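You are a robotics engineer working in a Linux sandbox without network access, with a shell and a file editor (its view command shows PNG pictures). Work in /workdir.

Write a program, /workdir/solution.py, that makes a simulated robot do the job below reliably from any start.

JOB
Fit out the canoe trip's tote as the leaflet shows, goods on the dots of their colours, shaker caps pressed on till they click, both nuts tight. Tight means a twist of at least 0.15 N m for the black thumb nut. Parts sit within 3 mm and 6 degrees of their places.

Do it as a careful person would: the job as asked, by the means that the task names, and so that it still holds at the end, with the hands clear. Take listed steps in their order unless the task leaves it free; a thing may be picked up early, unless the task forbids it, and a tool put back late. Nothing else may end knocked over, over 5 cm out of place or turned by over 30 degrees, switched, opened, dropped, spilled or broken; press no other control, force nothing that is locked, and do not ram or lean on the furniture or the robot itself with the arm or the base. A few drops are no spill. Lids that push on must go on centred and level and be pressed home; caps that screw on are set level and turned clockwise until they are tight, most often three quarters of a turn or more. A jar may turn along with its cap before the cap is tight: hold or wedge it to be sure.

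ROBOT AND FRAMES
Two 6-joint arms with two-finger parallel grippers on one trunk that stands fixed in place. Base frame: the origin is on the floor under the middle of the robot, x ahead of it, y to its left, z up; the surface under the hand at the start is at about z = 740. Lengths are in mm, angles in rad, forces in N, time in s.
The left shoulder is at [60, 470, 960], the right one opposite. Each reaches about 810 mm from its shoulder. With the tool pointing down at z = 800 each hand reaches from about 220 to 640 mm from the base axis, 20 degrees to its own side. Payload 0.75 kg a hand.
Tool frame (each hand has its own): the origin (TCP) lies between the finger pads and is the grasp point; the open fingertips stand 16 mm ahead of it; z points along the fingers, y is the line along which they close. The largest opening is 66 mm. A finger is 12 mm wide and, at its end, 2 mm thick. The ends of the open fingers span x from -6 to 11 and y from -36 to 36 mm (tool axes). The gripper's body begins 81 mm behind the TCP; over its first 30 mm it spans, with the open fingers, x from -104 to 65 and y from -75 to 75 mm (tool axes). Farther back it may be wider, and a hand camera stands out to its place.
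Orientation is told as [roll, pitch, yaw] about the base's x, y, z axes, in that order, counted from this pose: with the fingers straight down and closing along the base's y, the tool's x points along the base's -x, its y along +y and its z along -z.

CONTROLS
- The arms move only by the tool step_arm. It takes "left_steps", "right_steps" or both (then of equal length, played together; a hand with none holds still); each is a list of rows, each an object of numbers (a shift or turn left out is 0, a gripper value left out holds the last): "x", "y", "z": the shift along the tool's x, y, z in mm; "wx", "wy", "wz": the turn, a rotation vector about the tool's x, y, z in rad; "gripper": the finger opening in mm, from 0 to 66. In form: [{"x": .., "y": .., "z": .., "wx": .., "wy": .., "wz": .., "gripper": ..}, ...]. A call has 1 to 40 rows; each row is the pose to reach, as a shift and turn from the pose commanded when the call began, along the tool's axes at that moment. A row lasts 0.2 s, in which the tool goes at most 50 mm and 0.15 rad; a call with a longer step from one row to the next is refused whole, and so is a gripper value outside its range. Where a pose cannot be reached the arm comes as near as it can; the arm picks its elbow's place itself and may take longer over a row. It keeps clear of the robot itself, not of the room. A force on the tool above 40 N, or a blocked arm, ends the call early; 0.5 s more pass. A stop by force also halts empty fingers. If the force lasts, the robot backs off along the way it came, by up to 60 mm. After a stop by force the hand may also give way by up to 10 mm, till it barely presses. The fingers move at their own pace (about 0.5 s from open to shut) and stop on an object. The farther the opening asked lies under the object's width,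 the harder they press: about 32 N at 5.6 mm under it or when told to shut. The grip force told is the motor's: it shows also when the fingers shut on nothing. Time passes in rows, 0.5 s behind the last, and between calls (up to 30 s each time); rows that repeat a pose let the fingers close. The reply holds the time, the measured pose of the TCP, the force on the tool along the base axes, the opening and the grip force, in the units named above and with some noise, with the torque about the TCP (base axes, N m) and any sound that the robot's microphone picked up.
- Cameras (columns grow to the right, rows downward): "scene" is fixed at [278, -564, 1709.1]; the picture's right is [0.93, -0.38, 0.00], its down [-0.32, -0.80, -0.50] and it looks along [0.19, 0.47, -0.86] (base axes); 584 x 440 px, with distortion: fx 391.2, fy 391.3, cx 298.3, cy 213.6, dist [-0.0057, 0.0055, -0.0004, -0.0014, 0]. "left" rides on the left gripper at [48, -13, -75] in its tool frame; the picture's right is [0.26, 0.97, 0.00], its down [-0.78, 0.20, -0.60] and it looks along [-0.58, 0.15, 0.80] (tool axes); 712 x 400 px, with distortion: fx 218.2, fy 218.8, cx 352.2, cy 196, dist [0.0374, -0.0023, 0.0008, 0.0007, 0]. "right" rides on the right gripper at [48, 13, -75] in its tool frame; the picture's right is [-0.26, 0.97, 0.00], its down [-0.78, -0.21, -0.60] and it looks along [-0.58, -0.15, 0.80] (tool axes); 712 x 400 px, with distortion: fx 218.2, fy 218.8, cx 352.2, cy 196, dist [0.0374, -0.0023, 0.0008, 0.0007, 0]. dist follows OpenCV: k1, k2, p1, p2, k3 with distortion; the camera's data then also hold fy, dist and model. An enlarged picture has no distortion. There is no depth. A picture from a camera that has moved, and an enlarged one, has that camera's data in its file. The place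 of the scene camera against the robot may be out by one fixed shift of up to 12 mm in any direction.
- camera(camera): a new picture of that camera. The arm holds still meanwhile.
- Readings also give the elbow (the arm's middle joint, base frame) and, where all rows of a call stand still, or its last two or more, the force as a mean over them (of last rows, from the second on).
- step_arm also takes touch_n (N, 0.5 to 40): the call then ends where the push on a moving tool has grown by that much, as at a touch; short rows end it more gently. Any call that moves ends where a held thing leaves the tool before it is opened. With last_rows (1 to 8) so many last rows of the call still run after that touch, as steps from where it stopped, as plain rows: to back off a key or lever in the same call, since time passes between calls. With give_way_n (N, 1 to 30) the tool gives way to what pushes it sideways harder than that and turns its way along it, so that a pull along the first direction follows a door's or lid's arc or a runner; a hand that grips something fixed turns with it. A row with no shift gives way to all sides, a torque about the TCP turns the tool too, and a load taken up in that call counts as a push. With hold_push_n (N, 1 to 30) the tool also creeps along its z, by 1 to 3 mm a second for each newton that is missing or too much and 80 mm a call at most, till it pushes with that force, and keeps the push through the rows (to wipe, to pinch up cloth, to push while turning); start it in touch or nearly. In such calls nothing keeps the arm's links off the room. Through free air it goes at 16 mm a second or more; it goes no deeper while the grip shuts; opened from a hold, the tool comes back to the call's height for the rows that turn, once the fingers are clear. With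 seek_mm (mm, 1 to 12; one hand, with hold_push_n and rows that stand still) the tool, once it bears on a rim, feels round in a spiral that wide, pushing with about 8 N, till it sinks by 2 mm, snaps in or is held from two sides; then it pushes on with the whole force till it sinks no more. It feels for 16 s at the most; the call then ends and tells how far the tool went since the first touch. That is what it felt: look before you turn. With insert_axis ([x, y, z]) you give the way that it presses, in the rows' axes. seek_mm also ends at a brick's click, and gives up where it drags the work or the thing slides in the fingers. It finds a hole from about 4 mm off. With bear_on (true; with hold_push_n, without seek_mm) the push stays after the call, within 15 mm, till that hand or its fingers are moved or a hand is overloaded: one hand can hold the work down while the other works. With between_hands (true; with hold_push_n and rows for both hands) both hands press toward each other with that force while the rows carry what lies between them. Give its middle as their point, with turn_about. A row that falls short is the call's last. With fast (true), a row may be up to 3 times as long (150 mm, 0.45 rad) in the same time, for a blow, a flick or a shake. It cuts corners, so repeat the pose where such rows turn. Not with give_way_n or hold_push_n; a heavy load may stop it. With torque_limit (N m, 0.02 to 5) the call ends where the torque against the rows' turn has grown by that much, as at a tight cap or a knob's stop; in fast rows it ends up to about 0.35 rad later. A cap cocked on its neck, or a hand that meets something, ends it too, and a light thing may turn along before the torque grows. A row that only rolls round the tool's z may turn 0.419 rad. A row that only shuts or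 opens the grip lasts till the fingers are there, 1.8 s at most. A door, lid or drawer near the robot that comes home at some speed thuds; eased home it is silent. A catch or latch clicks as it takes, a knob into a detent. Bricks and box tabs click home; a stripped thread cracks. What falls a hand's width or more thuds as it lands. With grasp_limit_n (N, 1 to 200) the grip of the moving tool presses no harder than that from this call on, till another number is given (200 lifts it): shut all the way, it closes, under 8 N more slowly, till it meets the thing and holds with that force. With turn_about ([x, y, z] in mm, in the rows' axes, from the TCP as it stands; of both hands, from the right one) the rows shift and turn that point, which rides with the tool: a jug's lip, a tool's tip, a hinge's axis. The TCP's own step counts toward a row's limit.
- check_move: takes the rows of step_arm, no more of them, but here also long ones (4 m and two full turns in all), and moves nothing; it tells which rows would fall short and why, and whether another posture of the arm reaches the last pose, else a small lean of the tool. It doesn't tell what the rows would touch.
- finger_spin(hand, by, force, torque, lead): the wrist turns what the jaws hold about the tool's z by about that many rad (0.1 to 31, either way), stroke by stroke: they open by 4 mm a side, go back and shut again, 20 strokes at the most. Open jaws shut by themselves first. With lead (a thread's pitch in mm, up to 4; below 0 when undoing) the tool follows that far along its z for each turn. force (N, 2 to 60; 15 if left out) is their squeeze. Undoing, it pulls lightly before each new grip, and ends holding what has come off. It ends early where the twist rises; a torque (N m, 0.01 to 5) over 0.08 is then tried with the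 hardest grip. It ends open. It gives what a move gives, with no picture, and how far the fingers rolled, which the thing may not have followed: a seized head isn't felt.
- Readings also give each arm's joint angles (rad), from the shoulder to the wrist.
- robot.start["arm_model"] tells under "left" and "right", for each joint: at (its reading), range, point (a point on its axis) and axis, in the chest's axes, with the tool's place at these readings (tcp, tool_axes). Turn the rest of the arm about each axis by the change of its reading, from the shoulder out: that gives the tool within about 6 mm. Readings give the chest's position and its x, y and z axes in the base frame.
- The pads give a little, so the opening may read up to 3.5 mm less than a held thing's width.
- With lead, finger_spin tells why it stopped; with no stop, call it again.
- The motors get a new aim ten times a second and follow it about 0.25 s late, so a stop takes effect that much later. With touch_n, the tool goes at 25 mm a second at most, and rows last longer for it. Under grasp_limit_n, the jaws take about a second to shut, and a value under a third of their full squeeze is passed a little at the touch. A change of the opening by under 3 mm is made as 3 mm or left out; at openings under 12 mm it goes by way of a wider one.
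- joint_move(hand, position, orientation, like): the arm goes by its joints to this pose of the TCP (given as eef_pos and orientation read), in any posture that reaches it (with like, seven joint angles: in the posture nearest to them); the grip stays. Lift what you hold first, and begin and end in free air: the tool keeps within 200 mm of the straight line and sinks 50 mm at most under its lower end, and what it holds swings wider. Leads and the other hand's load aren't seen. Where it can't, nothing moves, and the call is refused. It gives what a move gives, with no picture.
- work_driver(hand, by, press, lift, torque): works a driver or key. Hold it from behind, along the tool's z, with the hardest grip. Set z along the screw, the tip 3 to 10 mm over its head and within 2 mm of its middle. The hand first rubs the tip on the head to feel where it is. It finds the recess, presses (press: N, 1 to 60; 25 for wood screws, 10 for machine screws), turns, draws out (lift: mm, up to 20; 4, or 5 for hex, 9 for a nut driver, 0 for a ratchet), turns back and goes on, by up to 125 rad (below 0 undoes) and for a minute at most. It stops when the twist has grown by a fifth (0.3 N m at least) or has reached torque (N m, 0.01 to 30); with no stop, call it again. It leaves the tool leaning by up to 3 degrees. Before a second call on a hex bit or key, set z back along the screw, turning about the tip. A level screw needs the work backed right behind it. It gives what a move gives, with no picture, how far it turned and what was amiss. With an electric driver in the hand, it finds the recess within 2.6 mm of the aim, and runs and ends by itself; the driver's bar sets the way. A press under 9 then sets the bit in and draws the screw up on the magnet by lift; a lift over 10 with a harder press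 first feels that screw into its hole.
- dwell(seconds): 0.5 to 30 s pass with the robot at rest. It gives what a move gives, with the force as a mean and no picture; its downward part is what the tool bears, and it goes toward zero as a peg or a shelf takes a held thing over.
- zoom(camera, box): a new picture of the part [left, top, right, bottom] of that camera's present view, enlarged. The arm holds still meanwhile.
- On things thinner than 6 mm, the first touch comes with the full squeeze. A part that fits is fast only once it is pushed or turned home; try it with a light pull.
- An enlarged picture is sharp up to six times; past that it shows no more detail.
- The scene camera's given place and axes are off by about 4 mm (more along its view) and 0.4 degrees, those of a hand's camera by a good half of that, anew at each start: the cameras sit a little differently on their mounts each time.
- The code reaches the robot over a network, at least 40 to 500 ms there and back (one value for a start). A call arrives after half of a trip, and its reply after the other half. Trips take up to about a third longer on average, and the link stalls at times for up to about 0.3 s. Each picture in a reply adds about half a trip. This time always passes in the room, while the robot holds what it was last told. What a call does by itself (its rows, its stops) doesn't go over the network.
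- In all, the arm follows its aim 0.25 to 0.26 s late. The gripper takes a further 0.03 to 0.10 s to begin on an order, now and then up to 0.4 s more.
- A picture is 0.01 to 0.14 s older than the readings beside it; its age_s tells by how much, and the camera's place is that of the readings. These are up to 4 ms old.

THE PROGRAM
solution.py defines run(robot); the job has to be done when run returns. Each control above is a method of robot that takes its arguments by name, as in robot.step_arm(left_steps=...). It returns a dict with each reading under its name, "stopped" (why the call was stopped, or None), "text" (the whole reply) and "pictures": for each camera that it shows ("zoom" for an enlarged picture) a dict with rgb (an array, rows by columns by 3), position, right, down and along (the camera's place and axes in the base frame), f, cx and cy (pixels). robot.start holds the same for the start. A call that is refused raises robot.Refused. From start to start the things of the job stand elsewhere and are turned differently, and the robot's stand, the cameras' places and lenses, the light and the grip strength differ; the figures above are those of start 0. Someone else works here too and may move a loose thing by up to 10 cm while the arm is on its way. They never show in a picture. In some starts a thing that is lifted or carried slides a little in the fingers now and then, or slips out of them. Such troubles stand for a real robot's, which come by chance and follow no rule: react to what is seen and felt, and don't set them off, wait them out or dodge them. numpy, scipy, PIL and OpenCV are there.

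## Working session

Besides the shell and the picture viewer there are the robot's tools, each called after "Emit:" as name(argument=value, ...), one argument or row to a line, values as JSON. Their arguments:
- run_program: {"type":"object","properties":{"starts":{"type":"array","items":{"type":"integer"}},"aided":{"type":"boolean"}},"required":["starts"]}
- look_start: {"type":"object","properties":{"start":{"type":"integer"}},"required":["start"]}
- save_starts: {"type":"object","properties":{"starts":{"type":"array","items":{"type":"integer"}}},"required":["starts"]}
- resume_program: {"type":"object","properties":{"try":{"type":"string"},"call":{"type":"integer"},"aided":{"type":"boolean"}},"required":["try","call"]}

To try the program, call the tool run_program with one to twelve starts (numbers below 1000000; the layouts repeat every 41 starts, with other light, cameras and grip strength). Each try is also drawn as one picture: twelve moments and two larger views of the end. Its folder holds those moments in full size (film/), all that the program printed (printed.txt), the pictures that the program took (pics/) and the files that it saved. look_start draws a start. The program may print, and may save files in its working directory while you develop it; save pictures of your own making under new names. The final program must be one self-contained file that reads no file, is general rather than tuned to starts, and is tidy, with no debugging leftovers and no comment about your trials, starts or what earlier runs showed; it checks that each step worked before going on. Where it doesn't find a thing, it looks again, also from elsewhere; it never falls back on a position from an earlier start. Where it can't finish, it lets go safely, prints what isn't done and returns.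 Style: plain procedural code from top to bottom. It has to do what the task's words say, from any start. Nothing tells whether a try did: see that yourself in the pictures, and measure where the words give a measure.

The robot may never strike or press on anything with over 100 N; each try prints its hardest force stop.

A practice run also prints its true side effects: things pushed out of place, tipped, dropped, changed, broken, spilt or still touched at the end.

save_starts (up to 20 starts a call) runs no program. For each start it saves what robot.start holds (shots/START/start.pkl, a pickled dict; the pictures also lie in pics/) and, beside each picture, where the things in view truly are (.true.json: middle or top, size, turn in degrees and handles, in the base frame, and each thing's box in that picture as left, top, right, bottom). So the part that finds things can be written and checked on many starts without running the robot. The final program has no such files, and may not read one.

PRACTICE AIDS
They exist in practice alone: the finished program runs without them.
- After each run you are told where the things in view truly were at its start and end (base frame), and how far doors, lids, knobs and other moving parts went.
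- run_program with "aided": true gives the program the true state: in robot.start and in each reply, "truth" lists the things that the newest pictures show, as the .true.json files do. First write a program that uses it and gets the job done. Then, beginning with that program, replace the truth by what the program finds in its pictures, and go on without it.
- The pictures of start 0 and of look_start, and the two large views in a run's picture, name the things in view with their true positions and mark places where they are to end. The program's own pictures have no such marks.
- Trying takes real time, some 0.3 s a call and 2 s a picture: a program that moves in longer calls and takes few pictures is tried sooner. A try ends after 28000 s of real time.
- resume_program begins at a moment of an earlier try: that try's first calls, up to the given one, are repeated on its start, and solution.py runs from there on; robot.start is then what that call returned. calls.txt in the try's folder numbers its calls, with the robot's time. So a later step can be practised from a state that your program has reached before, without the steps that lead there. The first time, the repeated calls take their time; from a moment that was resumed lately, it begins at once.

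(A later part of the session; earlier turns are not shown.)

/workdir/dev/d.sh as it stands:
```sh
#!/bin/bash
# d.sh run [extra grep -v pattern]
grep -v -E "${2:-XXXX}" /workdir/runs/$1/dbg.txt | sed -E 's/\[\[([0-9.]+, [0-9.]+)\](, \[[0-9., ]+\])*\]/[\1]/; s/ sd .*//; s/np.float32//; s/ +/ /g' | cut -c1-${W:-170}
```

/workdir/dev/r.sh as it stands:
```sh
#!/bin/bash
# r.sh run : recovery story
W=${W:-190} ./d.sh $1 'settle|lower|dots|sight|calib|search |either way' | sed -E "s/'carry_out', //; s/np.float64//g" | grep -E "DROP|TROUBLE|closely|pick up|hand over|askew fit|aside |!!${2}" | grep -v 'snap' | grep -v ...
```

Emit:
run_program(
  starts=[205,206,207,208,209,210,211,212,213,214,215,216],
)

```text
start 205: the program ran to its end; ended at 1868 s after 950 calls; force stops 0; side effects: none; picture: runs/060_start205/film.png
truly, at the start (base frame, mm): plywood tote middle [449.0, -35.0, 828.0], turned -88.0 degrees; long divider middle [470.0, 220.0, 778.0], turned 0.0 degrees; short divider middle [470.0, 260.0, 778.0], turned 0.0 degrees; short divider middle [470.0, 300.0, 778.0], turned 0.0 degrees; short divider middle [470.0, 340.0, 778.0], turned 0.0 degrees; salt shaker middle [632.0, -78.0, 782.0], turned 179.0 degrees; pepper shaker middle [556.0, -261.0, 782.0], turned -3.0 degrees; cinnamon shaker middle [535.0, -472.0, 782.0], turned 107.0 degrees; chili shaker middle [440.0, -276.0, 782.0], turned 156.0 degrees; oil flask middle [320.0, -463.0, 797.0], turned 138.0 degrees; syrup flask middle [579.0, -185.0, 797.0], turned 107.0 degrees; soap flask middle [438.0, -375.0, 797.0], turned -18.0 degrees; match tin middle [593.0, -372.0, 787.0], turned -175.0 degrees; carrying bar middle [336.0, -17.0, 748.0], turned -92.0 degrees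; shaker cap middle [347.0, -233.0, 747.0], turned 5.0 degrees; shaker cap middle [329.0, -352.0, 747.0], turned -74.0 degrees
truly, at the end (base frame, mm): plywood tote middle [351.0, 11.0, 828.0], turned -89.0 degrees; long divider middle [351.0, 11.0, 779.0], turned -89.0 degrees; short divider middle [352.0, -55.0, 779.0], turned 1.0 degrees; short divider middle [351.0, 11.0, 779.0], turned 1.0 degrees; short divider middle [350.0, 76.0, 779.0], turned 1.0 degrees; salt shaker middle [317.0, 109.0, 791.0], turned -151.0 degrees; pepper shaker middle [316.0, 44.0, 791.0], turned 28.0 degrees; cinnamon shaker middle [319.0, -23.0, 791.0], turned 157.0 degrees; chili shaker middle [320.0, -89.0, 791.0], turned 137.0 degrees; oil flask middle [382.0, 109.0, 806.0], turned 179.0 degrees; syrup flask middle [384.0, 45.0, 806.0], turned 138.0 degrees; soap flask middle [384.0, -21.0, 806.0], turned 22.0 degrees; match tin middle [386.0, -88.0, 796.0], turned -115.0 degrees; carrying bar middle [351.0, 11.0, 898.0], turned -89.0 degrees; shaker cap middle [316.0, 44.0, 831.0], turned 25.0 degrees; shaker cap middle [319.0, -23.0, 831.0], turned -44.0 degrees

start 206: the program ran to its end; ended at 1869 s after 978 calls; force stops 0; side effects: none; picture: runs/060_start206/film.png
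truly, at the start (base frame, mm): plywood tote middle [462.0, 4.0, 828.0], turned 88.0 degrees; long divider middle [470.0, 220.0, 778.0], turned 0.0 degrees; short divider middle [470.0, 260.0, 778.0], turned 0.0 degrees; short divider middle [470.0, 300.0, 778.0], turned 0.0 degrees; short divider middle [470.0, 340.0, 778.0], turned 0.0 degrees; salt shaker middle [492.0, -354.0, 782.0], turned -122.0 degrees; pepper shaker middle [610.0, -311.0, 782.0], turned 97.0 degrees; cinnamon shaker middle [346.0, -447.0, 782.0], turned 64.0 degrees; chili shaker middle [615.0, -81.0, 782.0], turned 134.0 degrees; oil flask middle [449.0, -224.0, 797.0], turned 171.0 degrees; syrup flask middle [718.0, -322.0, 797.0], turned -170.0 degrees; soap flask middle [315.0, -357.0, 797.0], turned 73.0 degrees; match tin middle [583.0, -483.0, 787.0], turned -84.0 degrees; carrying bar middle [339.0, 26.0, 748.0], turned -95.0 degrees; shaker cap middle [324.0, -184.0, 747.0], turned -51.0 degrees; shaker cap middle [448.0, -525.0, 747.0], turned 69.0 degrees
truly, at the end (base frame, mm): plywood tote middle [355.0, 31.0, 828.0], turned 90.0 degrees; long divider middle [355.0, 31.0, 779.0], turned -90.0 degrees; short divider middle [355.0, -35.0, 779.0], turned 0.0 degrees; short divider middle [355.0, 31.0, 779.0], turned 0.0 degrees; short divider middle [356.0, 97.0, 779.0], turned 0.0 degrees; salt shaker middle [387.0, -67.0, 791.0], turned -92.0 degrees; pepper shaker middle [389.0, -1.0, 791.0], turned 167.0 degrees; cinnamon shaker middle [388.0, 64.0, 791.0], turned 144.0 degrees; chili shaker middle [388.0, 129.0, 791.0], turned 32.0 degrees; oil flask middle [323.0, -67.0, 806.0], turned -149.0 degrees; syrup flask middle [323.0, -1.0, 806.0], turned -120.0 degrees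; soap flask middle [322.0, 64.0, 806.0], turned 113.0 degrees; match tin middle [322.0, 129.0, 796.0], turned -4.0 degrees; carrying bar middle [355.0, 31.0, 898.0], turned -90.0 degrees; shaker cap middle [389.0, -1.0, 831.0], turned -31.0 degrees; shaker cap middle [388.0, 129.0, 831.0], turned 69.0 degrees

start 207: the program ran to its end; ended at 2372 s after 1256 calls; force stops 0; side effects: none; picture: runs/060_start207/film.png
truly, at the start (base frame, mm): plywood tote middle [471.0, 44.0, 828.0], turned 49.0 degrees; long divider middle [420.0, 270.0, 778.0], turned 0.0 degrees; short divider middle [420.0, 310.0, 778.0], turned 0.0 degrees; short divider middle [420.0, 350.0, 778.0], turned 0.0 degrees; short divider middle [420.0, 390.0, 778.0], turned 0.0 degrees; salt shaker middle [740.0, -184.0, 782.0], turned 7.0 degrees; pepper shaker middle [463.0, -428.0, 782.0], turned 60.0 degrees; cinnamon shaker middle [648.0, -184.0, 782.0], turned -91.0 degrees; chili shaker middle [381.0, -172.0, 782.0], turned -100.0 degrees; oil flask middle [429.0, -291.0, 797.0], turned -115.0 degrees; syrup flask middle [278.0, -325.0, 797.0], turned 82.0 degrees; soap flask middle [459.0, -205.0, 797.0], turned 91.0 degrees; match tin middle [558.0, -179.0, 787.0], turned -78.0 degrees; carrying bar middle [268.0, 80.0, 748.0], turned -86.0 degrees; shaker cap middle [270.0, -169.0, 747.0], turned -157.0 degrees; shaker cap middle [293.0, -253.0, 747.0], turned -13.0 degrees
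truly, at the end (base frame, mm): plywood tote middle [322.0, 73.0, 828.0], turned 91.0 degrees; long divider middle [322.0, 73.0, 779.0], turned -89.0 degrees; short divider middle [322.0, 7.0, 779.0], turned 1.0 degrees; short divider middle [322.0, 73.0, 779.0], turned 1.0 degrees; short divider middle [321.0, 139.0, 779.0], turned 1.0 degrees; salt shaker middle [356.0, -26.0, 791.0], turned 127.0 degrees; pepper shaker middle [354.0, 40.0, 791.0], turned 85.0 degrees; cinnamon shaker middle [354.0, 106.0, 791.0], turned -5.0 degrees; chili shaker middle [354.0, 171.0, 791.0], turned 153.0 degrees; oil flask middle [290.0, -26.0, 806.0], turned -65.0 degrees; syrup flask middle [289.0, 40.0, 806.0], turned 107.0 degrees; soap flask middle [289.0, 106.0, 806.0], turned 122.0 degrees; match tin middle [288.0, 173.0, 796.0], turned -28.0 degrees; carrying bar middle [322.0, 72.0, 898.0], turned -90.0 degrees; shaker cap middle [354.0, 40.0, 831.0], turned -157.0 degrees; shaker cap middle [354.0, 106.0, 831.0], turned 67.0 degrees
Mishap: the long divider doesn't go in.
Mishap: the right hand was stopped on its way.
Mishap: the cinnamon shaker isn't where it was.
Mishap: the left hand was stopped on its way up.

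start 208: the program ran to its end; ended at 1985 s after 1063 calls; force stops 0; side effects: none; picture: runs/060_start208/film.png
truly, at the start (base frame, mm): plywood tote middle [558.0, 4.0, 828.0], turned 127.0 degrees; long divider middle [520.0, 220.0, 778.0], turned 0.0 degrees; short divider middle [520.0, 260.0, 778.0], turned 0.0 degrees; short divider middle [520.0, 300.0, 778.0], turned 0.0 degrees; short divider middle [520.0, 340.0, 778.0], turned 0.0 degrees; salt shaker middle [463.0, -283.0, 782.0], turned 36.0 degrees; pepper shaker middle [344.0, -392.0, 782.0], turned 90.0 degrees; cinnamon shaker middle [733.0, -302.0, 782.0], turned -19.0 degrees; chili shaker middle [515.0, -391.0, 782.0], turned -60.0 degrees; oil flask middle [585.0, -243.0, 797.0], turned -46.0 degrees; syrup flask middle [702.0, -226.0, 797.0], turned -82.0 degrees; soap flask middle [642.0, -502.0, 797.0], turned -71.0 degrees; match tin middle [614.0, -363.0, 787.0], turned -71.0 degrees; carrying bar middle [360.0, 8.0, 748.0], turned -96.0 degrees; shaker cap middle [360.0, -213.0, 747.0], turned -82.0 degrees; shaker cap middle [361.0, -297.0, 747.0], turned 146.0 degrees
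truly, at the end (base frame, mm): plywood tote middle [395.0, 28.0, 828.0], turned 89.0 degrees; long divider middle [395.0, 27.0, 779.0], turned -91.0 degrees; short divider middle [395.0, -38.0, 779.0], turned -1.0 degrees; short divider middle [395.0, 27.0, 779.0], turned 0.0 degrees; short divider middle [396.0, 94.0, 779.0], turned -1.0 degrees; salt shaker middle [427.0, -72.0, 791.0], turned 55.0 degrees; pepper shaker middle [428.0, -6.0, 791.0], turned 119.0 degrees; cinnamon shaker middle [428.0, 60.0, 791.0], turned 60.0 degrees; chili shaker middle [431.0, 126.0, 791.0], turned -140.0 degrees; oil flask middle [361.0, -71.0, 806.0], turned -7.0 degrees; syrup flask middle [361.0, -5.0, 806.0], turned 6.0 degrees; soap flask middle [362.0, 62.0, 806.0], turned -2.0 degrees; match tin middle [364.0, 128.0, 796.0], turned -12.0 degrees; carrying bar middle [395.0, 28.0, 898.0], turned -91.0 degrees; shaker cap middle [428.0, -6.0, 831.0], turned -64.0 degrees; shaker cap middle [428.0, 60.0, 831.0], turned -174.0 degrees
Mishap: the cap isn't where it was.

start 209: the program ran to its end; ended at 1967 s after 1019 calls; force stops 0; side effects: none; picture: runs/060_start209/film.png
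truly, at the start (base frame, mm): plywood tote middle [429.0, 55.0, 828.0], turned -91.0 degrees; long divider middle [420.0, 270.0, 778.0], turned 0.0 degrees; short divider middle [420.0, 310.0, 778.0], turned 0.0 degrees; short divider middle [420.0, 350.0, 778.0], turned 0.0 degrees; short divider middle [420.0, 390.0, 778.0], turned 0.0 degrees; salt shaker middle [437.0, -265.0, 782.0], turned -25.0 degrees; pepper shaker middle [588.0, 95.0, 782.0], turned -56.0 degrees; cinnamon shaker middle [678.0, -338.0, 782.0], turned 11.0 degrees; chili shaker middle [536.0, -208.0, 782.0], turned -29.0 degrees; oil flask middle [369.0, -390.0, 797.0], turned 2.0 degrees; syrup flask middle [462.0, -141.0, 797.0], turned -5.0 degrees; soap flask middle [508.0, -364.0, 797.0], turned -173.0 degrees; match tin middle [648.0, -190.0, 787.0], turned -157.0 degrees; carrying bar middle [286.0, 84.0, 748.0], turned 93.0 degrees; shaker cap middle [306.0, -138.0, 747.0], turned -161.0 degrees; shaker cap middle [325.0, -465.0, 747.0], turned -172.0 degrees
truly, at the end (base frame, mm): plywood tote middle [429.0, 55.0, 828.0], turned -91.0 degrees; long divider middle [429.0, 55.0, 779.0], turned -91.0 degrees; short divider middle [428.0, -11.0, 779.0], turned -1.0 degrees; short divider middle [429.0, 55.0, 779.0], turned -1.0 degrees; short divider middle [430.0, 121.0, 779.0], turned -1.0 degrees; salt shaker middle [398.0, 155.0, 791.0], turned 54.0 degrees; pepper shaker middle [396.0, 89.0, 791.0], turned -66.0 degrees; cinnamon shaker middle [395.0, 24.0, 791.0], turned 51.0 degrees; chili shaker middle [395.0, -43.0, 791.0], turned -49.0 degrees; oil flask middle [464.0, 153.0, 806.0], turned -32.0 degrees; syrup flask middle [463.0, 88.0, 806.0], turned -7.0 degrees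; soap flask middle [461.0, 22.0, 806.0], turned -134.0 degrees; match tin middle [460.0, -45.0, 796.0], turned 162.0 degrees; carrying bar middle [429.0, 55.0, 898.0], turned 89.0 degrees; shaker cap middle [396.0, 89.0, 831.0], turned -151.0 degrees; shaker cap middle [395.0, -43.0, 831.0], turned -102.0 degrees
Mishap: the left hand was stopped on its way up.

start 210: the program ran to its end; ended at 1809 s after 963 calls; force stops 0; side effects: none; picture: runs/060_start210/film.png
truly, at the start (base frame, mm): plywood tote middle [434.0, 13.0, 828.0], turned -91.0 degrees; long divider middle [420.0, 270.0, 778.0], turned 0.0 degrees; short divider middle [420.0, 310.0, 778.0], turned 0.0 degrees; short divider middle [420.0, 350.0, 778.0], turned 0.0 degrees; short divider middle [420.0, 390.0, 778.0], turned 0.0 degrees; salt shaker middle [401.0, -217.0, 782.0], turned -54.0 degrees; pepper shaker middle [553.0, -86.0, 782.0], turned -93.0 degrees; cinnamon shaker middle [518.0, -247.0, 782.0], turned 142.0 degrees; chili shaker middle [538.0, -366.0, 782.0], turned -115.0 degrees; oil flask middle [452.0, -449.0, 797.0], turned 132.0 degrees; syrup flask middle [454.0, -371.0, 797.0], turned -1.0 degrees; soap flask middle [375.0, -331.0, 797.0], turned -53.0 degrees; match tin middle [693.0, -174.0, 787.0], turned 122.0 degrees; carrying bar middle [290.0, 41.0, 748.0], turned 88.0 degrees; shaker cap middle [298.0, -173.0, 747.0], turned -76.0 degrees; shaker cap middle [283.0, -355.0, 747.0], turned -48.0 degrees
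truly, at the end (base frame, mm): plywood tote middle [304.0, 66.0, 828.0], turned -90.0 degrees; long divider middle [304.0, 66.0, 779.0], turned -90.0 degrees; short divider middle [304.0, 0.0, 779.0], turned 0.0 degrees; short divider middle [304.0, 66.0, 779.0], turned 0.0 degrees; short divider middle [304.0, 131.0, 779.0], turned 0.0 degrees; salt shaker middle [270.0, 164.0, 791.0], turned -14.0 degrees; pepper shaker middle [270.0, 98.0, 791.0], turned -73.0 degrees; cinnamon shaker middle [271.0, 32.0, 791.0], turned -179.0 degrees; chili shaker middle [271.0, -34.0, 791.0], turned -105.0 degrees; oil flask middle [337.0, 165.0, 806.0], turned -108.0 degrees; syrup flask middle [337.0, 98.0, 806.0], turned 68.0 degrees; soap flask middle [337.0, 33.0, 806.0], turned -14.0 degrees; match tin middle [336.0, -34.0, 796.0], turned -127.0 degrees; carrying bar middle [305.0, 66.0, 898.0], turned 90.0 degrees; shaker cap middle [271.0, 32.0, 831.0], turned -61.0 degrees; shaker cap middle [270.0, 164.0, 831.0], turned -78.0 degrees
Mishap: row 11 steps farther than a row can; nothing moved.
Mishap: the cap isn't where it was.

start 211: the program ran to its end; ended at 2296 s after 1214 calls; force stops 0; side effects: none; picture: runs/060_start211/film.png
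truly, at the start (base frame, mm): plywood tote middle [596.0, 81.0, 828.0], turned 106.0 degrees; long divider middle [520.0, 270.0, 778.0], turned 0.0 degrees; short divider middle [520.0, 310.0, 778.0], turned 0.0 degrees; short divider middle [520.0, 350.0, 778.0], turned 0.0 degrees; short divider middle [520.0, 390.0, 778.0], turned 0.0 degrees; salt shaker middle [435.0, -425.0, 782.0], turned 92.0 degrees; pepper shaker middle [557.0, -151.0, 782.0], turned 124.0 degrees; cinnamon shaker middle [637.0, -239.0, 782.0], turned -7.0 degrees; chili shaker middle [371.0, -177.0, 782.0], turned -88.0 degrees; oil flask middle [527.0, -251.0, 797.0], turned -38.0 degrees; syrup flask middle [714.0, -308.0, 797.0], turned 59.0 degrees; soap flask middle [716.0, -148.0, 797.0], turned -166.0 degrees; match tin middle [662.0, -444.0, 787.0], turned 136.0 degrees; carrying bar middle [386.0, 29.0, 748.0], turned 102.0 degrees; shaker cap middle [460.0, -332.0, 747.0], turned 64.0 degrees; shaker cap middle [367.0, -311.0, 747.0], turned 98.0 degrees
truly, at the end (base frame, mm): plywood tote middle [404.0, 55.0, 828.0], turned 91.0 degrees; long divider middle [404.0, 56.0, 779.0], turned -89.0 degrees; short divider middle [405.0, -10.0, 779.0], turned 1.0 degrees; short divider middle [404.0, 55.0, 779.0], turned 1.0 degrees; short divider middle [402.0, 121.0, 779.0], turned 1.0 degrees; salt shaker middle [439.0, -42.0, 791.0], turned 122.0 degrees; pepper shaker middle [437.0, 23.0, 791.0], turned 123.0 degrees; cinnamon shaker middle [435.0, 89.0, 791.0], turned -45.0 degrees; chili shaker middle [433.0, 156.0, 791.0], turned 169.0 degrees; oil flask middle [373.0, -43.0, 806.0], turned 3.0 degrees; syrup flask middle [371.0, 21.0, 806.0], turned 104.0 degrees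; soap flask middle [371.0, 87.0, 806.0], turned -160.0 degrees; match tin middle [369.0, 153.0, 796.0], turned 136.0 degrees; carrying bar middle [404.0, 55.0, 898.0], turned 91.0 degrees; shaker cap middle [435.0, 89.0, 831.0], turned 44.0 degrees; shaker cap middle [437.0, 23.0, 831.0], turned 118.0 degrees
Mishap: the right hand was stopped on its way up.
Mishap: the left hand was stopped on its way up.
Mishap: the pepper shaker isn't where it was.

start 212: the program ran to its end; ended at 2058 s after 983 calls; force stops 0; side effects: none; picture: runs/060_start212/film.png
truly, at the start (base frame, mm): plywood tote middle [410.0, 77.0, 828.0], turned -86.0 degrees; long divider middle [420.0, 270.0, 778.0], turned 0.0 degrees; short divider middle [420.0, 310.0, 778.0], turned 0.0 degrees; short divider middle [420.0, 350.0, 778.0], turned 0.0 degrees; short divider middle [420.0, 390.0, 778.0], turned 0.0 degrees; salt shaker middle [398.0, -250.0, 782.0], turned 165.0 degrees; pepper shaker middle [550.0, 130.0, 782.0], turned 48.0 degrees; cinnamon shaker middle [565.0, 38.0, 782.0], turned -6.0 degrees; chili shaker middle [533.0, -427.0, 782.0], turned 178.0 degrees; oil flask middle [366.0, -176.0, 797.0], turned -10.0 degrees; syrup flask middle [544.0, -132.0, 797.0], turned -156.0 degrees; soap flask middle [551.0, -275.0, 797.0], turned -62.0 degrees; match tin middle [562.0, -47.0, 787.0], turned 65.0 degrees; carrying bar middle [271.0, 52.0, 748.0], turned -87.0 degrees; shaker cap middle [279.0, -198.0, 747.0], turned -109.0 degrees; shaker cap middle [329.0, -424.0, 747.0], turned -160.0 degrees
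truly, at the end (base frame, mm): plywood tote middle [410.0, 78.0, 828.0], turned -87.0 degrees; long divider middle [410.0, 78.0, 779.0], turned -87.0 degrees; short divider middle [414.0, 12.0, 779.0], turned -177.0 degrees; short divider middle [410.0, 78.0, 779.0], turned 3.0 degrees; short divider middle [406.0, 143.0, 779.0], turned 3.0 degrees; salt shaker middle [370.0, 174.0, 791.0], turned -81.0 degrees; pepper shaker middle [375.0, 108.0, 791.0], turned 32.0 degrees; cinnamon shaker middle [379.0, 43.0, 791.0], turned -22.0 degrees; chili shaker middle [383.0, -23.0, 791.0], turned -178.0 degrees; oil flask middle [437.0, 179.0, 806.0], turned 134.0 degrees; syrup flask middle [441.0, 114.0, 806.0], turned -132.0 degrees; soap flask middle [445.0, 48.0, 806.0], turned -28.0 degrees; match tin middle [449.0, -19.0, 796.0], turned 79.0 degrees; carrying bar middle [410.0, 78.0, 898.0], turned -87.0 degrees; shaker cap middle [375.0, 108.0, 831.0], turned -4.0 degrees; shaker cap middle [383.0, -23.0, 831.0], turned -96.0 degrees

start 213: the program ran to its end; ended at 2548 s after 1224 calls; force stops 0; side effects: none; picture: runs/060_start213/film.png
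truly, at the start (base frame, mm): plywood tote middle [457.0, 26.0, 828.0], turned -92.0 degrees; long divider middle [470.0, 220.0, 778.0], turned 0.0 degrees; short divider middle [470.0, 260.0, 778.0], turned 0.0 degrees; short divider middle [470.0, 300.0, 778.0], turned 0.0 degrees; short divider middle [470.0, 340.0, 778.0], turned 0.0 degrees; salt shaker middle [426.0, -207.0, 782.0], turned -80.0 degrees; pepper shaker middle [550.0, -229.0, 782.0], turned 67.0 degrees; cinnamon shaker middle [573.0, -386.0, 782.0], turned -35.0 degrees; chili shaker middle [588.0, -29.0, 782.0], turned 128.0 degrees; oil flask middle [409.0, -473.0, 797.0], turned -11.0 degrees; syrup flask middle [585.0, -510.0, 797.0], turned 144.0 degrees; soap flask middle [650.0, -167.0, 797.0], turned -51.0 degrees; match tin middle [685.0, -312.0, 787.0], turned -93.0 degrees; carrying bar middle [329.0, -21.0, 748.0], turned -89.0 degrees; shaker cap middle [339.0, -225.0, 747.0], turned -98.0 degrees; shaker cap middle [350.0, -328.0, 747.0], turned -79.0 degrees
truly, at the end (base frame, mm): plywood tote middle [389.0, 28.0, 828.0], turned -103.0 degrees; long divider middle [389.0, 27.0, 779.0], turned -103.0 degrees; short divider middle [374.0, -37.0, 779.0], turned 167.0 degrees; short divider middle [389.0, 28.0, 779.0], turned -13.0 degrees; short divider middle [404.0, 92.0, 779.0], turned -13.0 degrees; salt shaker middle [379.0, 130.0, 791.0], turned -53.0 degrees; pepper shaker middle [365.0, 68.0, 791.0], turned 96.0 degrees; cinnamon shaker middle [350.0, 4.0, 791.0], turned 2.0 degrees; chili shaker middle [334.0, -61.0, 791.0], turned 96.0 degrees; oil flask middle [444.0, 117.0, 806.0], turned 143.0 degrees; syrup flask middle [429.0, 53.0, 806.0], turned -158.0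 degrees; soap flask middle [414.0, -13.0, 806.0], turned -43.0 degrees; match tin middle [399.0, -75.0, 796.0], turned 175.0 degrees; carrying bar middle [389.0, 28.0, 898.0], turned -103.0 degrees; shaker cap middle [365.0, 68.0, 831.0], turned -80.0 degrees; shaker cap middle [350.0, 4.0, 831.0], turned -51.0 degrees
Mishap: the right hand was stopped on its way.
Mishap: the right hand was stopped on its way up.
Mishap: the salt shaker doesn't go down.
Mishap: the cap isn't in the fingers.

start 214: the program ran to its end; ended at 2398 s after 1098 calls; force stops 0; side effects: none; picture: runs/060_start214/film.png
truly, at the start (base frame, mm): plywood tote middle [482.0, -27.0, 828.0], turned 82.0 degrees; long divider middle [470.0, 170.0, 778.0], turned 0.0 degrees; short divider middle [470.0, 210.0, 778.0], turned 0.0 degrees; short divider middle [470.0, 250.0, 778.0], turned 0.0 degrees; short divider middle [470.0, 290.0, 778.0], turned 0.0 degrees; salt shaker middle [635.0, -212.0, 782.0], turned -39.0 degrees; pepper shaker middle [548.0, -239.0, 782.0], turned -81.0 degrees; cinnamon shaker middle [475.0, -258.0, 782.0], turned -96.0 degrees; chili shaker middle [315.0, -432.0, 782.0], turned -90.0 degrees; oil flask middle [728.0, -378.0, 797.0], turned -118.0 degrees; syrup flask middle [677.0, -493.0, 797.0], turned 5.0 degrees; soap flask middle [371.0, -542.0, 797.0], turned 138.0 degrees; match tin middle [601.0, -402.0, 787.0], turned -73.0 degrees; carrying bar middle [332.0, -52.0, 748.0], turned -88.0 degrees; shaker cap middle [396.0, -281.0, 747.0], turned -63.0 degrees; shaker cap middle [506.0, -354.0, 747.0], turned 148.0 degrees
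truly, at the end (base frame, mm): plywood tote middle [351.0, -33.0, 828.0], turned 89.0 degrees; long divider middle [351.0, -33.0, 779.0], turned -91.0 degrees; short divider middle [350.0, -98.0, 779.0], turned -1.0 degrees; short divider middle [351.0, -33.0, 779.0], turned 0.0 degrees; short divider middle [352.0, 33.0, 779.0], turned 0.0 degrees; salt shaker middle [383.0, -132.0, 791.0], turned -156.0 degrees; pepper shaker middle [383.0, -65.0, 791.0], turned -21.0 degrees; cinnamon shaker middle [384.0, 0.0, 791.0], turned -36.0 degrees; chili shaker middle [384.0, 66.0, 791.0], turned -19.0 degrees; oil flask middle [317.0, -130.0, 806.0], turned -99.0 degrees; syrup flask middle [319.0, -64.0, 806.0], turned 65.0 degrees; soap flask middle [319.0, 2.0, 806.0], turned -153.0 degrees; match tin middle [319.0, 66.0, 796.0], turned -10.0 degrees; carrying bar middle [351.0, -33.0, 898.0], turned -91.0 degrees; shaker cap middle [383.0, -65.0, 831.0], turned -43.0 degrees; shaker cap middle [384.0, 0.0, 831.0], turned -172.0 degrees
Mishap: the right hand was stopped on its way.
Mishap: the right hand was stopped on its way up.
Mishap: the salt shaker isn't where it was.

start 215: the program ran to its end; ended at 1970 s after 963 calls; force stops 0; side effects: none; picture: runs/060_start215/film.png
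truly, at the start (base frame, mm): plywood tote middle [407.0, 44.0, 828.0], turned 93.0 degrees; long divider middle [420.0, 270.0, 778.0], turned 0.0 degrees; short divider middle [420.0, 310.0, 778.0], turned 0.0 degrees; short divider middle [420.0, 350.0, 778.0], turned 0.0 degrees; short divider middle [420.0, 390.0, 778.0], turned 0.0 degrees; salt shaker middle [468.0, -201.0, 782.0], turned -69.0 degrees; pepper shaker middle [547.0, 131.0, 782.0], turned -178.0 degrees; cinnamon shaker middle [332.0, -448.0, 782.0], turned 145.0 degrees; chili shaker middle [255.0, -427.0, 782.0], turned 101.0 degrees; oil flask middle [267.0, -327.0, 797.0], turned -137.0 degrees; syrup flask middle [556.0, -126.0, 797.0], turned -16.0 degrees; soap flask middle [546.0, -438.0, 797.0], turned 75.0 degrees; match tin middle [478.0, -360.0, 787.0], turned 129.0 degrees; carrying bar middle [269.0, 37.0, 748.0], turned -89.0 degrees; shaker cap middle [357.0, -162.0, 747.0], turned -109.0 degrees; shaker cap middle [265.0, -202.0, 747.0], turned -174.0 degrees
truly, at the end (base frame, mm): plywood tote middle [318.0, 65.0, 828.0], turned 89.0 degrees; long divider middle [318.0, 65.0, 779.0], turned -91.0 degrees; short divider middle [317.0, -1.0, 779.0], turned -1.0 degrees; short divider middle [318.0, 65.0, 779.0], turned -1.0 degrees; short divider middle [319.0, 131.0, 779.0], turned -1.0 degrees; salt shaker middle [351.0, -34.0, 791.0], turned -49.0 degrees; pepper shaker middle [350.0, 31.0, 791.0], turned 161.0 degrees; cinnamon shaker middle [351.0, 96.0, 791.0], turned 165.0 degrees; chili shaker middle [352.0, 164.0, 791.0], turned 80.0 degrees; oil flask middle [284.0, -32.0, 806.0], turned -101.0 degrees; syrup flask middle [285.0, 33.0, 806.0], turned 13.0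 degrees; soap flask middle [286.0, 100.0, 806.0], turned 144.0 degrees; match tin middle [286.0, 165.0, 796.0], turned -131.0 degrees; carrying bar middle [318.0, 65.0, 898.0], turned -91.0 degrees; shaker cap middle [350.0, 31.0, 831.0], turned -101.0 degrees; shaker cap middle [351.0, 96.0, 831.0], turned 180.0 degrees
Mishap: the right hand was stopped on its way.

start 216: the program ran to its end; ended at 2032 s after 1077 calls; force stops 1, the hardest at 42 N; side effects: none; picture: runs/060_start216/film.png
truly, at the start (base frame, mm): plywood tote middle [428.0, 26.0, 828.0], turned -86.0 degrees; long divider middle [420.0, 220.0, 778.0], turned 0.0 degrees; short divider middle [420.0, 260.0, 778.0], turned 0.0 degrees; short divider middle [420.0, 300.0, 778.0], turned 0.0 degrees; short divider middle [420.0, 340.0, 778.0], turned 0.0 degrees; salt shaker middle [347.0, -289.0, 782.0], turned 38.0 degrees; pepper shaker middle [615.0, -249.0, 782.0], turned -7.0 degrees; cinnamon shaker middle [354.0, -525.0, 782.0], turned 12.0 degrees; chili shaker middle [449.0, -406.0, 782.0], turned 99.0 degrees; oil flask middle [460.0, -487.0, 797.0], turned 124.0 degrees; syrup flask middle [538.0, -222.0, 797.0], turned -89.0 degrees; soap flask middle [535.0, -290.0, 797.0], turned 92.0 degrees; match tin middle [576.0, -92.0, 787.0], turned -164.0 degrees; carrying bar middle [250.0, 17.0, 748.0], turned -90.0 degrees; shaker cap middle [431.0, -322.0, 747.0], turned -116.0 degrees; shaker cap middle [448.0, -229.0, 747.0], turned 174.0 degrees
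truly, at the end (base frame, mm): plywood tote middle [399.0, 15.0, 828.0], turned -114.0 degrees; long divider middle [399.0, 14.0, 779.0], turned -114.0 degrees; short divider middle [373.0, -46.0, 779.0], turned -24.0 degrees; short divider middle [399.0, 15.0, 779.0], turned -24.0 degrees; short divider middle [426.0, 75.0, 779.0], turned -24.0 degrees; salt shaker middle [412.0, 110.0, 791.0], turned 125.0 degrees; pepper shaker middle [382.0, 59.0, 791.0], turned 19.0 degrees; cinnamon shaker middle [356.0, -3.0, 791.0], turned 68.0 degrees; chili shaker middle [330.0, -62.0, 791.0], turned 105.0 degrees; oil flask middle [469.0, 93.0, 806.0], turned -171.0 degrees; syrup flask middle [443.0, 32.0, 806.0], turned -84.0 degrees; soap flask middle [417.0, -28.0, 806.0], turned 118.0 degrees; match tin middle [390.0, -89.0, 796.0], turned 101.0 degrees; carrying bar middle [481.0, 528.0, 748.0], turned -30.0 degrees; shaker cap middle [402.0, 137.0, 808.0], turned 19.0 degrees; shaker cap middle [382.0, 59.0, 831.0], turned -161.0 degrees
Mishap: the chili shaker doesn't go down.
Mishap: the right hand finds no clear way.
Mishap: the left hand was stopped on its way down.
Mishap: the salt shaker isn't where it was.
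Mishap: the salt shaker isn't in the fingers.
Mishap: the salt shaker isn't in the fingers.
Mishap: the salt shaker isn't in the fingers.
Mishap: the salt shaker isn't where it was.
Stopped: a step keeps failing. Not done: the salt shaker's cap, the chili shaker's cap, the check of the goods, the bar, starting the right nut, starting the left nut, tightening the right nut, tightening the left nut.
```

```bash
cd /workdir/dev; N=60 ./r.sh 060_start216 '|KEEP k|plan ' | cut -c1-190
```

```text
[88 147s] KEEP k0
[104 209s] aside bar left 0.41 [1.5, 0.0, 19.5, 0.0, 180.0, 0.0] [487.04, 521.3, 740.0, 0.0, 0.0, -30.69]
[119 244s] KEEP k1
[119 244s] plan long divider left 0.17 0.0 False [399.73, 9.69, 748.98]
[153 300s] KEEP k2
[153 300s] plan short divider left 0.21 6.0 False [372.69, -50.19, 748.94]
[204 396s] KEEP k3
[204 396s] plan short divider left 0.11 0.0 False [399.25, 9.9, 749.27]
[241 461s] KEEP k4
[241 461s] plan short divider left 0.2 6.0 False [426.13, 70.33, 749.2]
[277 523s] KEEP k5
[277 523s] plan syrup flask right 0.47 18.0 False [442.55, 26.75, 749.05]
[298 564s] KEEP k6
[298 564s] plan soap flask right 0.1 0.0 False [415.85, -33.85, 748.25]
[324 617s] KEEP k7
[324 617s] plan oil flask right 0.0 0.0 True [255.77, -0.97, 740.0]
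[339 655s] plan oil flask left 0.19 6.0 False [470.15, 86.45, 748.83]
[359 698s] KEEP k8
[359 698s] plan match tin right 0.61 18.0 False [388.93, -93.95, 749.22]
[385 759s] plan match tin right 0.14 6.0 False [389.05, -94.0, 748.5]
[404 788s] KEEP k9
[404 788s] plan pepper shaker right 0.44 12.0 False [382.97, 53.28, 748.76]
[438 856s] KEEP k10
[438 856s] plan cinnamon shaker right 0.31 6.0 False [355.95, -7.35, 749.05]
[466 915s] KEEP k11
[466 915s] plan salt shaker right 1.4 30.0 False [409.67, 113.68, 749.0]
[485 957s] KEEP k12
[485 957s] plan chili shaker right 0.52 6.0 False [329.24, -67.43, 749.73]
[511 1018s] TROUBLE the chili shaker doesn't go down ['put_good', 'stand']
[512 1018s] TROUBLE the right hand finds no clear way ['free_hands', 'put_back', 'set_down', 'travel']
[560 1086s] pick up chili shaker left [0.45, 0.0, 77.1, 0.0, 174.0, 0.0] 47.8 [330.19, -67.39, 825.82, 105.52, 139.77, -5.53]
[562 1100s] askew fit [0.62, 0.58, 0.52] [-1.19, 0.26, 0.57, 0.05, 0.29, 0.0]
[591 1150s] KEEP k13
[591 1150s] plan cap right 0.45 12.0 False [382.96, 53.92, 825.75]
[637 1242s] plan pepper shaker left 0.2 0.0 False [383.63, 53.48, 748.79]
[658 1280s] KEEP k14
[658 1280s] plan cap right 0.23 0.0 False [355.93, -6.12, 825.29]
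[707 1378s] KEEP k15
[707 1378s] plan cap right 1.22 30.0 False [410.55, 114.17, 825.56]
[733 1431s] plan salt shaker left 0.31 0.0 False [410.56, 114.02, 749.03]
[757 1477s] plan salt shaker left 0.32 0.0 False [410.46, 113.98, 748.26]
[787 1534s] !! left ['stopped in row 3 (left hand): the force on the tool passed its limit at 42 N (the readings are from after the stop); the commanded pose is now the measured one']
[850 1628s] plan salt shaker left 0.28 0.0 False [410.87, 113.09, 748.47]
[852 1638s] TROUBLE the salt shaker isn't where it was ['put_cap', 'put_good', 'fetch', 'take', 'grasp', 'look_before_grasp']
[896 1696s] plan salt shaker left 0.35 0.0 False [410.67, 113.07, 749.29]
[904 1732s] TROUBLE the salt shaker isn't in the fingers ['put_cap', 'put_good', 'fetch', 'take', 'grasp']
[949 1792s] plan salt shaker left 0.35 0.0 False [410.5, 113.22, 749.22]
[964 1840s] TROUBLE the salt shaker isn't in the fingers ['put_cap', 'put_good', 'fetch', 'take', 'grasp']
[1009 1901s] plan salt shaker left 0.35 0.0 False [410.84, 113.33, 749.22]
[1028 1958s] TROUBLE the salt shaker isn't in the fingers ['put_cap', 'put_good', 'fetch', 'take', 'grasp']
[1073 2018s] plan salt shaker left 0.35 0.0 False [411.06, 113.44, 748.97]
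[1075 2027s] TROUBLE the salt shaker isn't where it was ['put_cap', 'put_good', 'fetch', 'take', 'grasp', 'look_before_grasp']
```

View /workdir/runs/060_start216/film.png

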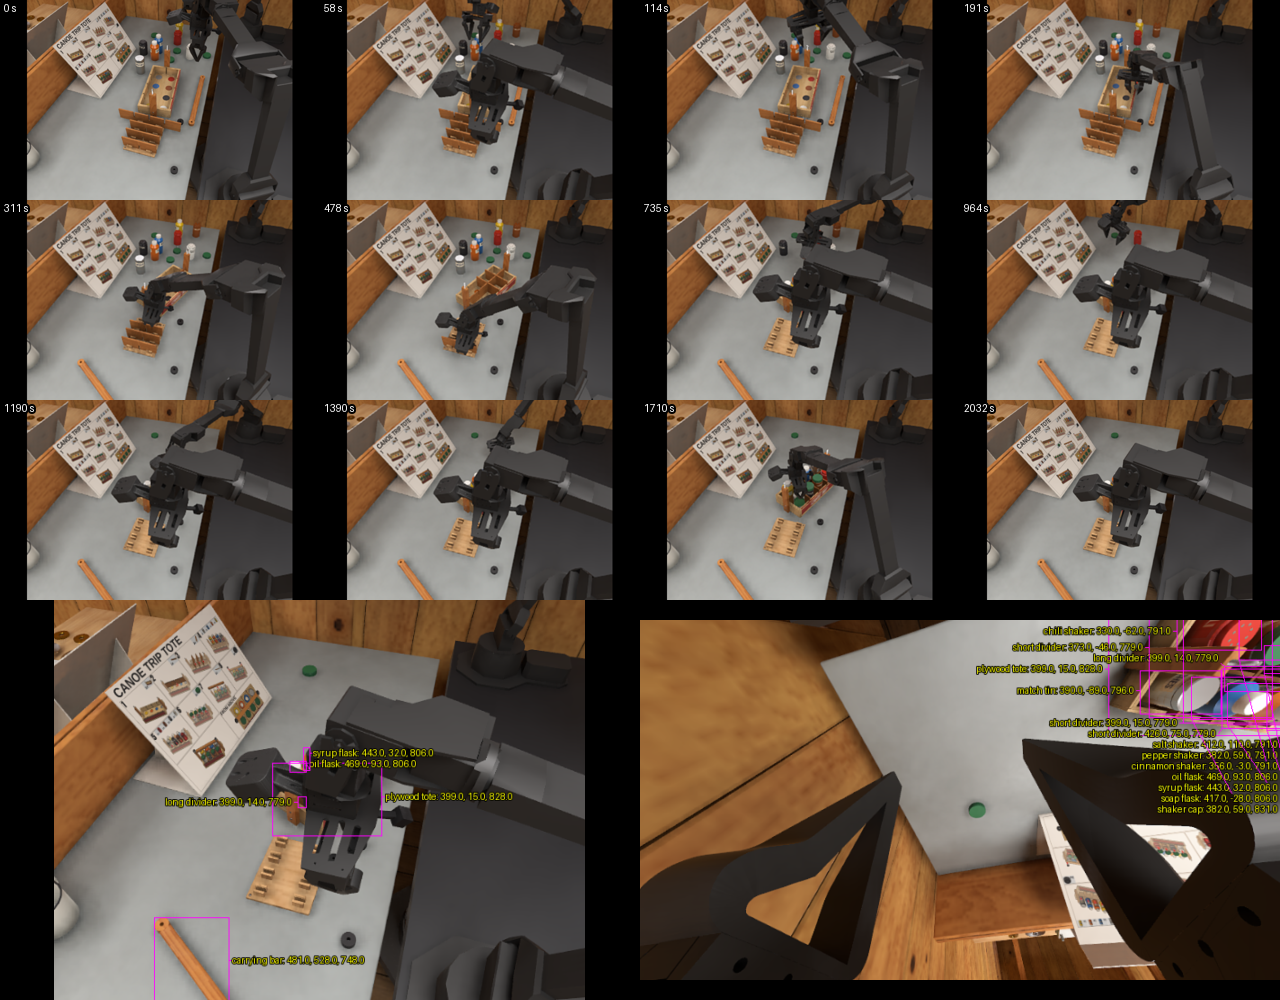

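```bash
cd /workdir/dev; W=175 ./d.sh 060_start216 'XXXX' | awk -F'[][ ]' '$2>=707 && $2<=852' | grep -v -E "search|sight" | head -90
```

```text
[707 1378s] fit tote 0.81 1934 moved [-0.11, 0.16, 0.4, -0.04, 0.01, -0.08]
[707 1378s] rider cinnamon shaker 0.74 [-0.89, 0.15, 0.12]
[707 1378s] on dot cinnamon shaker 0.55
[707 1378s] KEEP k15
[707 1378s] plan cap right 1.22 30.0 False [410.55, 114.17, 825.56]
[709 1384s] fit cap 0.79 147 moved [0.55, -0.55, 1.26, 0.0, 0.01, 0.0]
[712 1390s] settle right 2 0.83 [-0.81]
[713 1392s] gripped cap 46.1 [-0.4, -0.8, 0.91, 0.19, -0.01, -0.27]
[716 1402s] held cap [0.94, 101.0] 0.78 slid [-0.63, -0.37, 1.76, 0.02, 0.22, -0.0] base [0.23, 0.13, 0.04, 0.06, -0.12, 0.04]
[716 1402s] rider salt shaker 0.0 [0.0, 0.0, 0.0]
[718 1405s] settle right 1 0.48 [-0.27]
[719 1407s] lower -1 [0.5, 0.04, 1.26, -0.21, 0.03, -0.17] [-1.2, -1.2, 0.6]
[720 1408s] press 14 [-1.64, -0.84, -1.15] [4.9, 7.5, 15.4]
[721 1410s] !! right ['heard: snap']
[721 1410s] press 18 [-1.91, -1.19, -2.07] [4.4, 5.6, 20.7]
[728 1424s] settle right 6 0.53 [1.25]
[729 1426s] lower -2.5 [-0.71, -0.09, 0.67, -0.18, 0.2, 0.1] [-1.7, -4.2, 3.2]
[733 1431s] fit tote 0.77 1086 moved [0.13, -0.09, -0.06, 0.02, 0.06, -0.04]
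[733 1431s] rider salt shaker 0.68 [3.47, 1.76, 0.11]
[733 1431s] on dot salt shaker 4.58
[733 1431s] plan salt shaker left 0.31 0.0 False [410.56, 114.02, 749.03]
[737 1443s] fit tote 0.73 1135 moved [-0.41, 0.73, -0.19, 0.43, 0.38, 0.33]
[737 1443s] rider salt shaker 0.8 [-1.03, -0.31, -0.25]
[741 1451s] settle left 2 0.43 [-0.71]
[742 1453s] gripped salt shaker 46.8 [-0.83, -0.09, 0.89, -0.01, -0.07, 0.29]
[745 1457s] held salt shaker [0.8, 257.0] 0.84 slid [-0.27, 0.39, 0.14, 0.97, -0.51, 0.02] base [-0.72, -0.42, -0.28, 0.03, -0.1, -0.26]
[752 1471s] settle left 5 0.69 [-0.19]
[753 1472s] lower -2.5 [-0.02, -0.88, 0.11, -0.07, -0.01, -0.03] [0.9, -0.4, 5.6]
[757 1477s] fit tote 0.81 1279 moved [-0.32, 0.09, -0.74, 0.1, 0.04, -0.09]
[757 1477s] rider salt shaker 0.78 [-0.63, -2.07, 0.06]
[757 1477s] on dot salt shaker 2.96
[757 1477s] plan salt shaker left 0.32 0.0 False [410.46, 113.98, 748.26]
[759 1480s] fit tote 0.79 1237 moved [0.21, 0.38, 0.02, 0.08, -0.19, 0.13]
[759 1480s] rider salt shaker 0.78 [0.06, 0.34, -0.15]
[766 1494s] settle left 5 0.76 [1.46]
[767 1496s] gripped salt shaker 45.5 [0.25, -3.8, -1.48, 0.96, 0.13, 0.4]
[770 1500s] held salt shaker [0.73, 251.0] 0.85 slid [-0.08, 0.12, -0.13, 0.21, 0.35, 0.0] base [-0.61, 0.29, -0.5, 0.05, -0.05, -0.01]
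[786 1533s] settle left 14 2.71 [6.06]
[787 1534s] !! left ['stopped in row 3 (left hand): the force on the tool passed its limit at 42 N (the readings are from after the stop); the commanded pose is now the measur
[787 1534s] TROUBLE the left hand was stopped on its way down ['carry_out', 'put_cap', 'put_good', 'stand', 'lower']
[787 1534s] KEEP trouble786
[788 1534s] held salt shaker [0.65, 307.0] 0.0 slid [-0.03, 0.15, -0.07, 0.25, 0.18, 0.0] base [-0.03, 0.15, -0.07, 0.25, 0.18, 0.0]
[790 1537s] held salt shaker [0.67, 305.0] 0.0 slid [-0.01, -0.05, 0.03, 0.49, -0.03, -0.0] base [-0.01, -0.05, 0.03, 0.49, -0.03, -0.0]
[802 1563s] settle left 12 1.11 [3.42]
[803 1564s] lower -3 [1.88, -1.59, 9.16, -0.55, -0.25, -0.03] [-6.5, 7.4, 27.1]
[850 1628s] plan salt shaker left 0.28 0.0 False [410.87, 113.09, 748.47]
[852 1638s] fit tote 0.49 1185 moved [0.28, -0.42, 2.08, 0.02, 0.16, -0.01]
[852 1638s] rider salt shaker 0.24 [1.85, 0.87, -0.08]
[852 1638s] TROUBLE the salt shaker isn't where it was ['carry_out', 'put_cap', 'put_good', 'fetch', 'take', 'grasp', 'look_before_grasp']
[852 1638s] KEEP trouble851
```

```bash
cd /workdir/dev; cat src/02_motion.py
```

```text
# ---------------------------------------------------------------- motion

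PLAY = np.array([4.5, 12.0, 8.0, 3.0, 4.0, 4.0]) * 1e-3
STIFFNESS = np.array([85.0, 235.0, 210.0, 25.0, 85.0, 10.0])
OPEN = 66.0
SPREAD = np.random.default_rng(0).random(20000)


def note(reply):
    """Take in the readings of a reply."""
    STATE["text"] = reply["text"]
    STATE['calls'] = STATE.get('calls', -1) + 1; STATE['time'] = reply.get('time_s', STATE.get('time', 0))  #DBG
    if 'truth' in reply: STATE['truth'] = reply['truth']  #DBG
    for hand in HANDS:
        if hand + "_eef_pos" in reply:
            arm = ARMS[hand]
            axes = Rotation.from_euler("xyz", reply[hand + "_orientation"]).as_matrix() @ pointing_down(0.0)
            arm["read"] = pose(reply[hand + "_eef_pos"], axes)
            arm["q"] = backward(hand, pose(arm["read"][:3, 3] + arm["bias"][:3], rot_about(arm["bias"][3:]) @ axes))
            arm["width"] = reply[hand + "_width"]
            arm["force"] = np.array(reply[hand + "_contact_force"])
            arm["torque"] = np.array(reply[hand + "_wrist_torque"])
            carry_along(hand)
    return reply


def carry_along(hand):
    held = ARMS[hand]["held"]
    if held is not None:
        held["pose"] = tool(hand) @ held["in hand"]


def wake(robot):
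    STATE.clear()
    STATE["robot"] = robot
    THINGS.clear()
    MISSING.clear()
    for hand in HANDS:
        ARMS[hand] = {"trim": np.zeros(30), "stand": np.eye(4), "bias": np.zeros(6), "slack": np.zeros(6),
                      "held": None, "looks": 0}
    note(robot.start)
    for arm in ARMS.values():
        arm["aim"] = arm["q"].copy()


def tool(hand):
    return true_tool(hand, ARMS[hand]["q"])


def restart(hand):
    """After a stop, or a move that the robot made by itself, the command lies where the arm is."""
    ARMS[hand].update(aim=ARMS[hand]["q"].copy(), slack=np.zeros(6))


def play_rows(hand, path, pressing=False, **options):
    """Send one row for each set of joint angles, leading each joint by the play that its friction takes up."""
    arm = ARMS[hand]
    while len(path):
        start = inverse(forward(hand, arm["aim"] + arm["slack"]))
        aim, slack, rows = arm["aim"], arm["slack"], []
        for q in path[:40]:
            lead = np.clip(slack + 4 * (q - aim), -PLAY, PLAY)
            step = twist_of(start @ forward(hand, q + lead))
            if rows and np.linalg.norm(step[3:]) > 2.6:
                break
            aim, slack = q, lead
            rows.append(dict(zip(("x", "y", "z", "wx", "wy", "wz"), map(float, step))))
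        path = path[len(rows):]
        reply = note(STATE["robot"].step_arm(**{hand + "_steps": rows}, **options))
        arm.update(aim=aim if pressing else arm["q"].copy(), slack=slack)
        extra = [l for l in reply['text'].split('\n') if not l.startswith(('time_s', 'left_', 'right_', 'chest', 'stops so far')) and 'joints allow' not in l]  #DBG
        if extra: dbg('  !!', hand, extra)  #DBG
        if STATE.get('trace'): dbg('      rows', hand, len(rows), 'miss', tool(hand)[:3, 3] - true_tool(hand, aim)[:3, 3], 'F', arm['force'], 'w', arm['width'])  #DBG
        if reply["stopped"] or "out of reach" in reply["text"]:
            restart(hand)
            return False
    return True


def paced(hand, path, pace):
    """Fill in a path of joint angles so that no row is longer than pace, with a gentle start and end."""
    path = np.array(path)
    fine = np.concatenate([np.linspace(a, b, 2 + int(np.abs(b - a).max() / 0.05))[1:] for a, b in zip(path, path[1:])])
    fine = np.vstack([path[:1], fine])
    poses = [forward(hand, q) for q in fine]
    steps = [max(np.linalg.norm(b[:3, 3] - a[:3, 3]) / pace,
                 np.linalg.norm(b[:3, :3] - a[:3, :3]) / 1.414 / (pace / 330),
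                 1e-6) for a, b in zip(poses, poses[1:])]
    along = np.concatenate([[0], np.cumsum(steps)])
    count = int(along[-1] + (2.0 if along[-1] > 1 else 1.0))
    weights = np.minimum(1.0, np.minimum(np.arange(count), np.arange(count)[::-1]) * 0.5 + 0.5)
    marks = np.cumsum(weights) / weights.sum() * along[-1]
    return [np.array([np.interp(mark, along, joint) for joint in fine.T]) for mark in marks]


def sweep(hand, path, pace=30.0, **options):
    return play_rows(hand, paced(hand, [ARMS[hand]["aim"], *path], pace), **options)


def line_to(hand, A, B, spacing=10.0):
    """Joint angles along the straight line from A to B, or None where it leaves the arm's reach."""
    count = 1 + int(max(np.linalg.norm(B[:3, 3] - A[:3, 3]), 150 * np.linalg.norm(turn_of(inverse(A) @ B))) / spacing)
    path = [joints_for(hand, between(A, B, (i + 1) / count), -0.07) for i in range(count)]
    if any(q is None for q in path) or any(np.abs(a - b).max() > 1 for a, b in zip(path, path[1:])):
        return None
    return path


def posture(hand, T):
    q = joints_for(hand, T, -0.07)
    if q is None:
        raise Trouble(f"the {hand} hand can't reach its place")
    return q


def aimed(hand):
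    return true_tool(hand, ARMS[hand]["aim"])


def glide(hand, T, pace=15.0, **options):
    """Move the tool along a straight line to T."""
    path = line_to(hand, aimed(hand), T, min(pace, 10.0))
    if path is None:
        raise Trouble(f"the {hand} hand can't reach along its line")
    return sweep(hand, path, pace, **options)


def set_fingers(hand, width, **options):
    """Open or shut the fingers while the arm keeps its command."""
    note(STATE["robot"].step_arm(**{hand + "_steps": [{"gripper": float(width)}] * 3}, **options))


def close_on(hand, width):
    """Bring the fingers gently up to a thing of that width, then squeeze it."""
    openings = [width + 2, width - 1.5, width - 4.5] if width > 16 else []
    note(STATE["robot"].step_arm(**{hand + "_steps": [{"gripper": float(w)} for w in openings + [0, 0, 0]]}))


def press(hand, point, forces):
    """Push straight down at a point with each force in turn until a snap is heard, and ease off again.

    Each joint is sent as far beyond its place as its share of the load bends it, so nothing pushes sideways.
    """
    arm = ARMS[hand]
    start, local, heard = arm["q"].copy(), apply(inverse(tool(hand)), point), False
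    levers = np.array([point[2] - apply(true_tool(hand, start + 1e-4 * unit), local)[2] for unit in np.eye(6)]) / 0.1
    for force in forces:
        goal = start + force * levers / STIFFNESS
        went = play_rows(hand, [*np.linspace(arm["aim"], goal, 6)[1:], goal], pressing=True)
        heard = "snap" in STATE["text"]
        dbg('    press', force, apply(tool(hand), local) - point, arm['force'])  #DBG
        if heard or not went:
            break
    play_rows(hand, np.linspace(arm["aim"], arm["q"], 6)[1:])
    return heard


def roll(hand, by, step, **options):
    """Turn the wrist alone, clockwise as the hand sees it; returns whether it went all the way."""
    aim = ARMS[hand]["aim"]
    goal = aim + (0, 0, 0, 0, 0, -SIDE[hand] * by)
    return play_rows(hand, [*np.linspace(aim, goal, 2 + int(abs(by) / step))[1:], goal, goal], pressing=True, **options)


def settle(hand, T, marks, within, way=UP):
    """Bring the tool down to T so that the marks (tool frame) are right to within that much sideways.

    A joint stops most evenly when it has been running, so every try comes from above with a slight turn that
    keeps all joints moving. What is left of the miss is averaged over the tries and taken out.
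    """
    arm, goal, middle = ARMS[hand], posture(hand, T), apply(T, np.mean(marks, axis=0))
    starts = [joints_for(hand, pose(middle + 13 * way, rot_about(0.035 * turn - 0.0175)) @ pose(-middle) @ T, -0.15)
              for turn in SPREAD[:180].reshape(-1, 3)]
    run = max((goal - q for q in starts if q is not None),
              key=lambda run: np.abs(run / (5, 9, 9, 13, 13, 3)).min(), default=0 * goal)
    for attempt in range(14):
        rows = paced(hand, [arm["aim"], goal - run], 15.0)
        rows += [goal - run * t for t in (1.0, 0.72, 0.46, 0.24, 0.08, 0.0)]
        if not play_rows(hand, rows, pressing=True):
            raise Trouble(f"the {hand} hand met something")
        arm["aim"] = arm["aim"] + (arm["q"] - arm["aim"]) / min(attempt + 1.3, 4)
        miss = apply(tool(hand), marks) - apply(T, marks)
        allowed = within * (1 + 0.08 * attempt)
        if np.linalg.norm(miss[:, :2], axis=1).max() < allowed and np.abs(miss[:, 2]).max() < 0.6 + allowed:
            break
    dbg('    settle', hand, attempt + 1, np.linalg.norm(miss[:, :2], axis=1).max(), miss[:, 2])  #DBG
```

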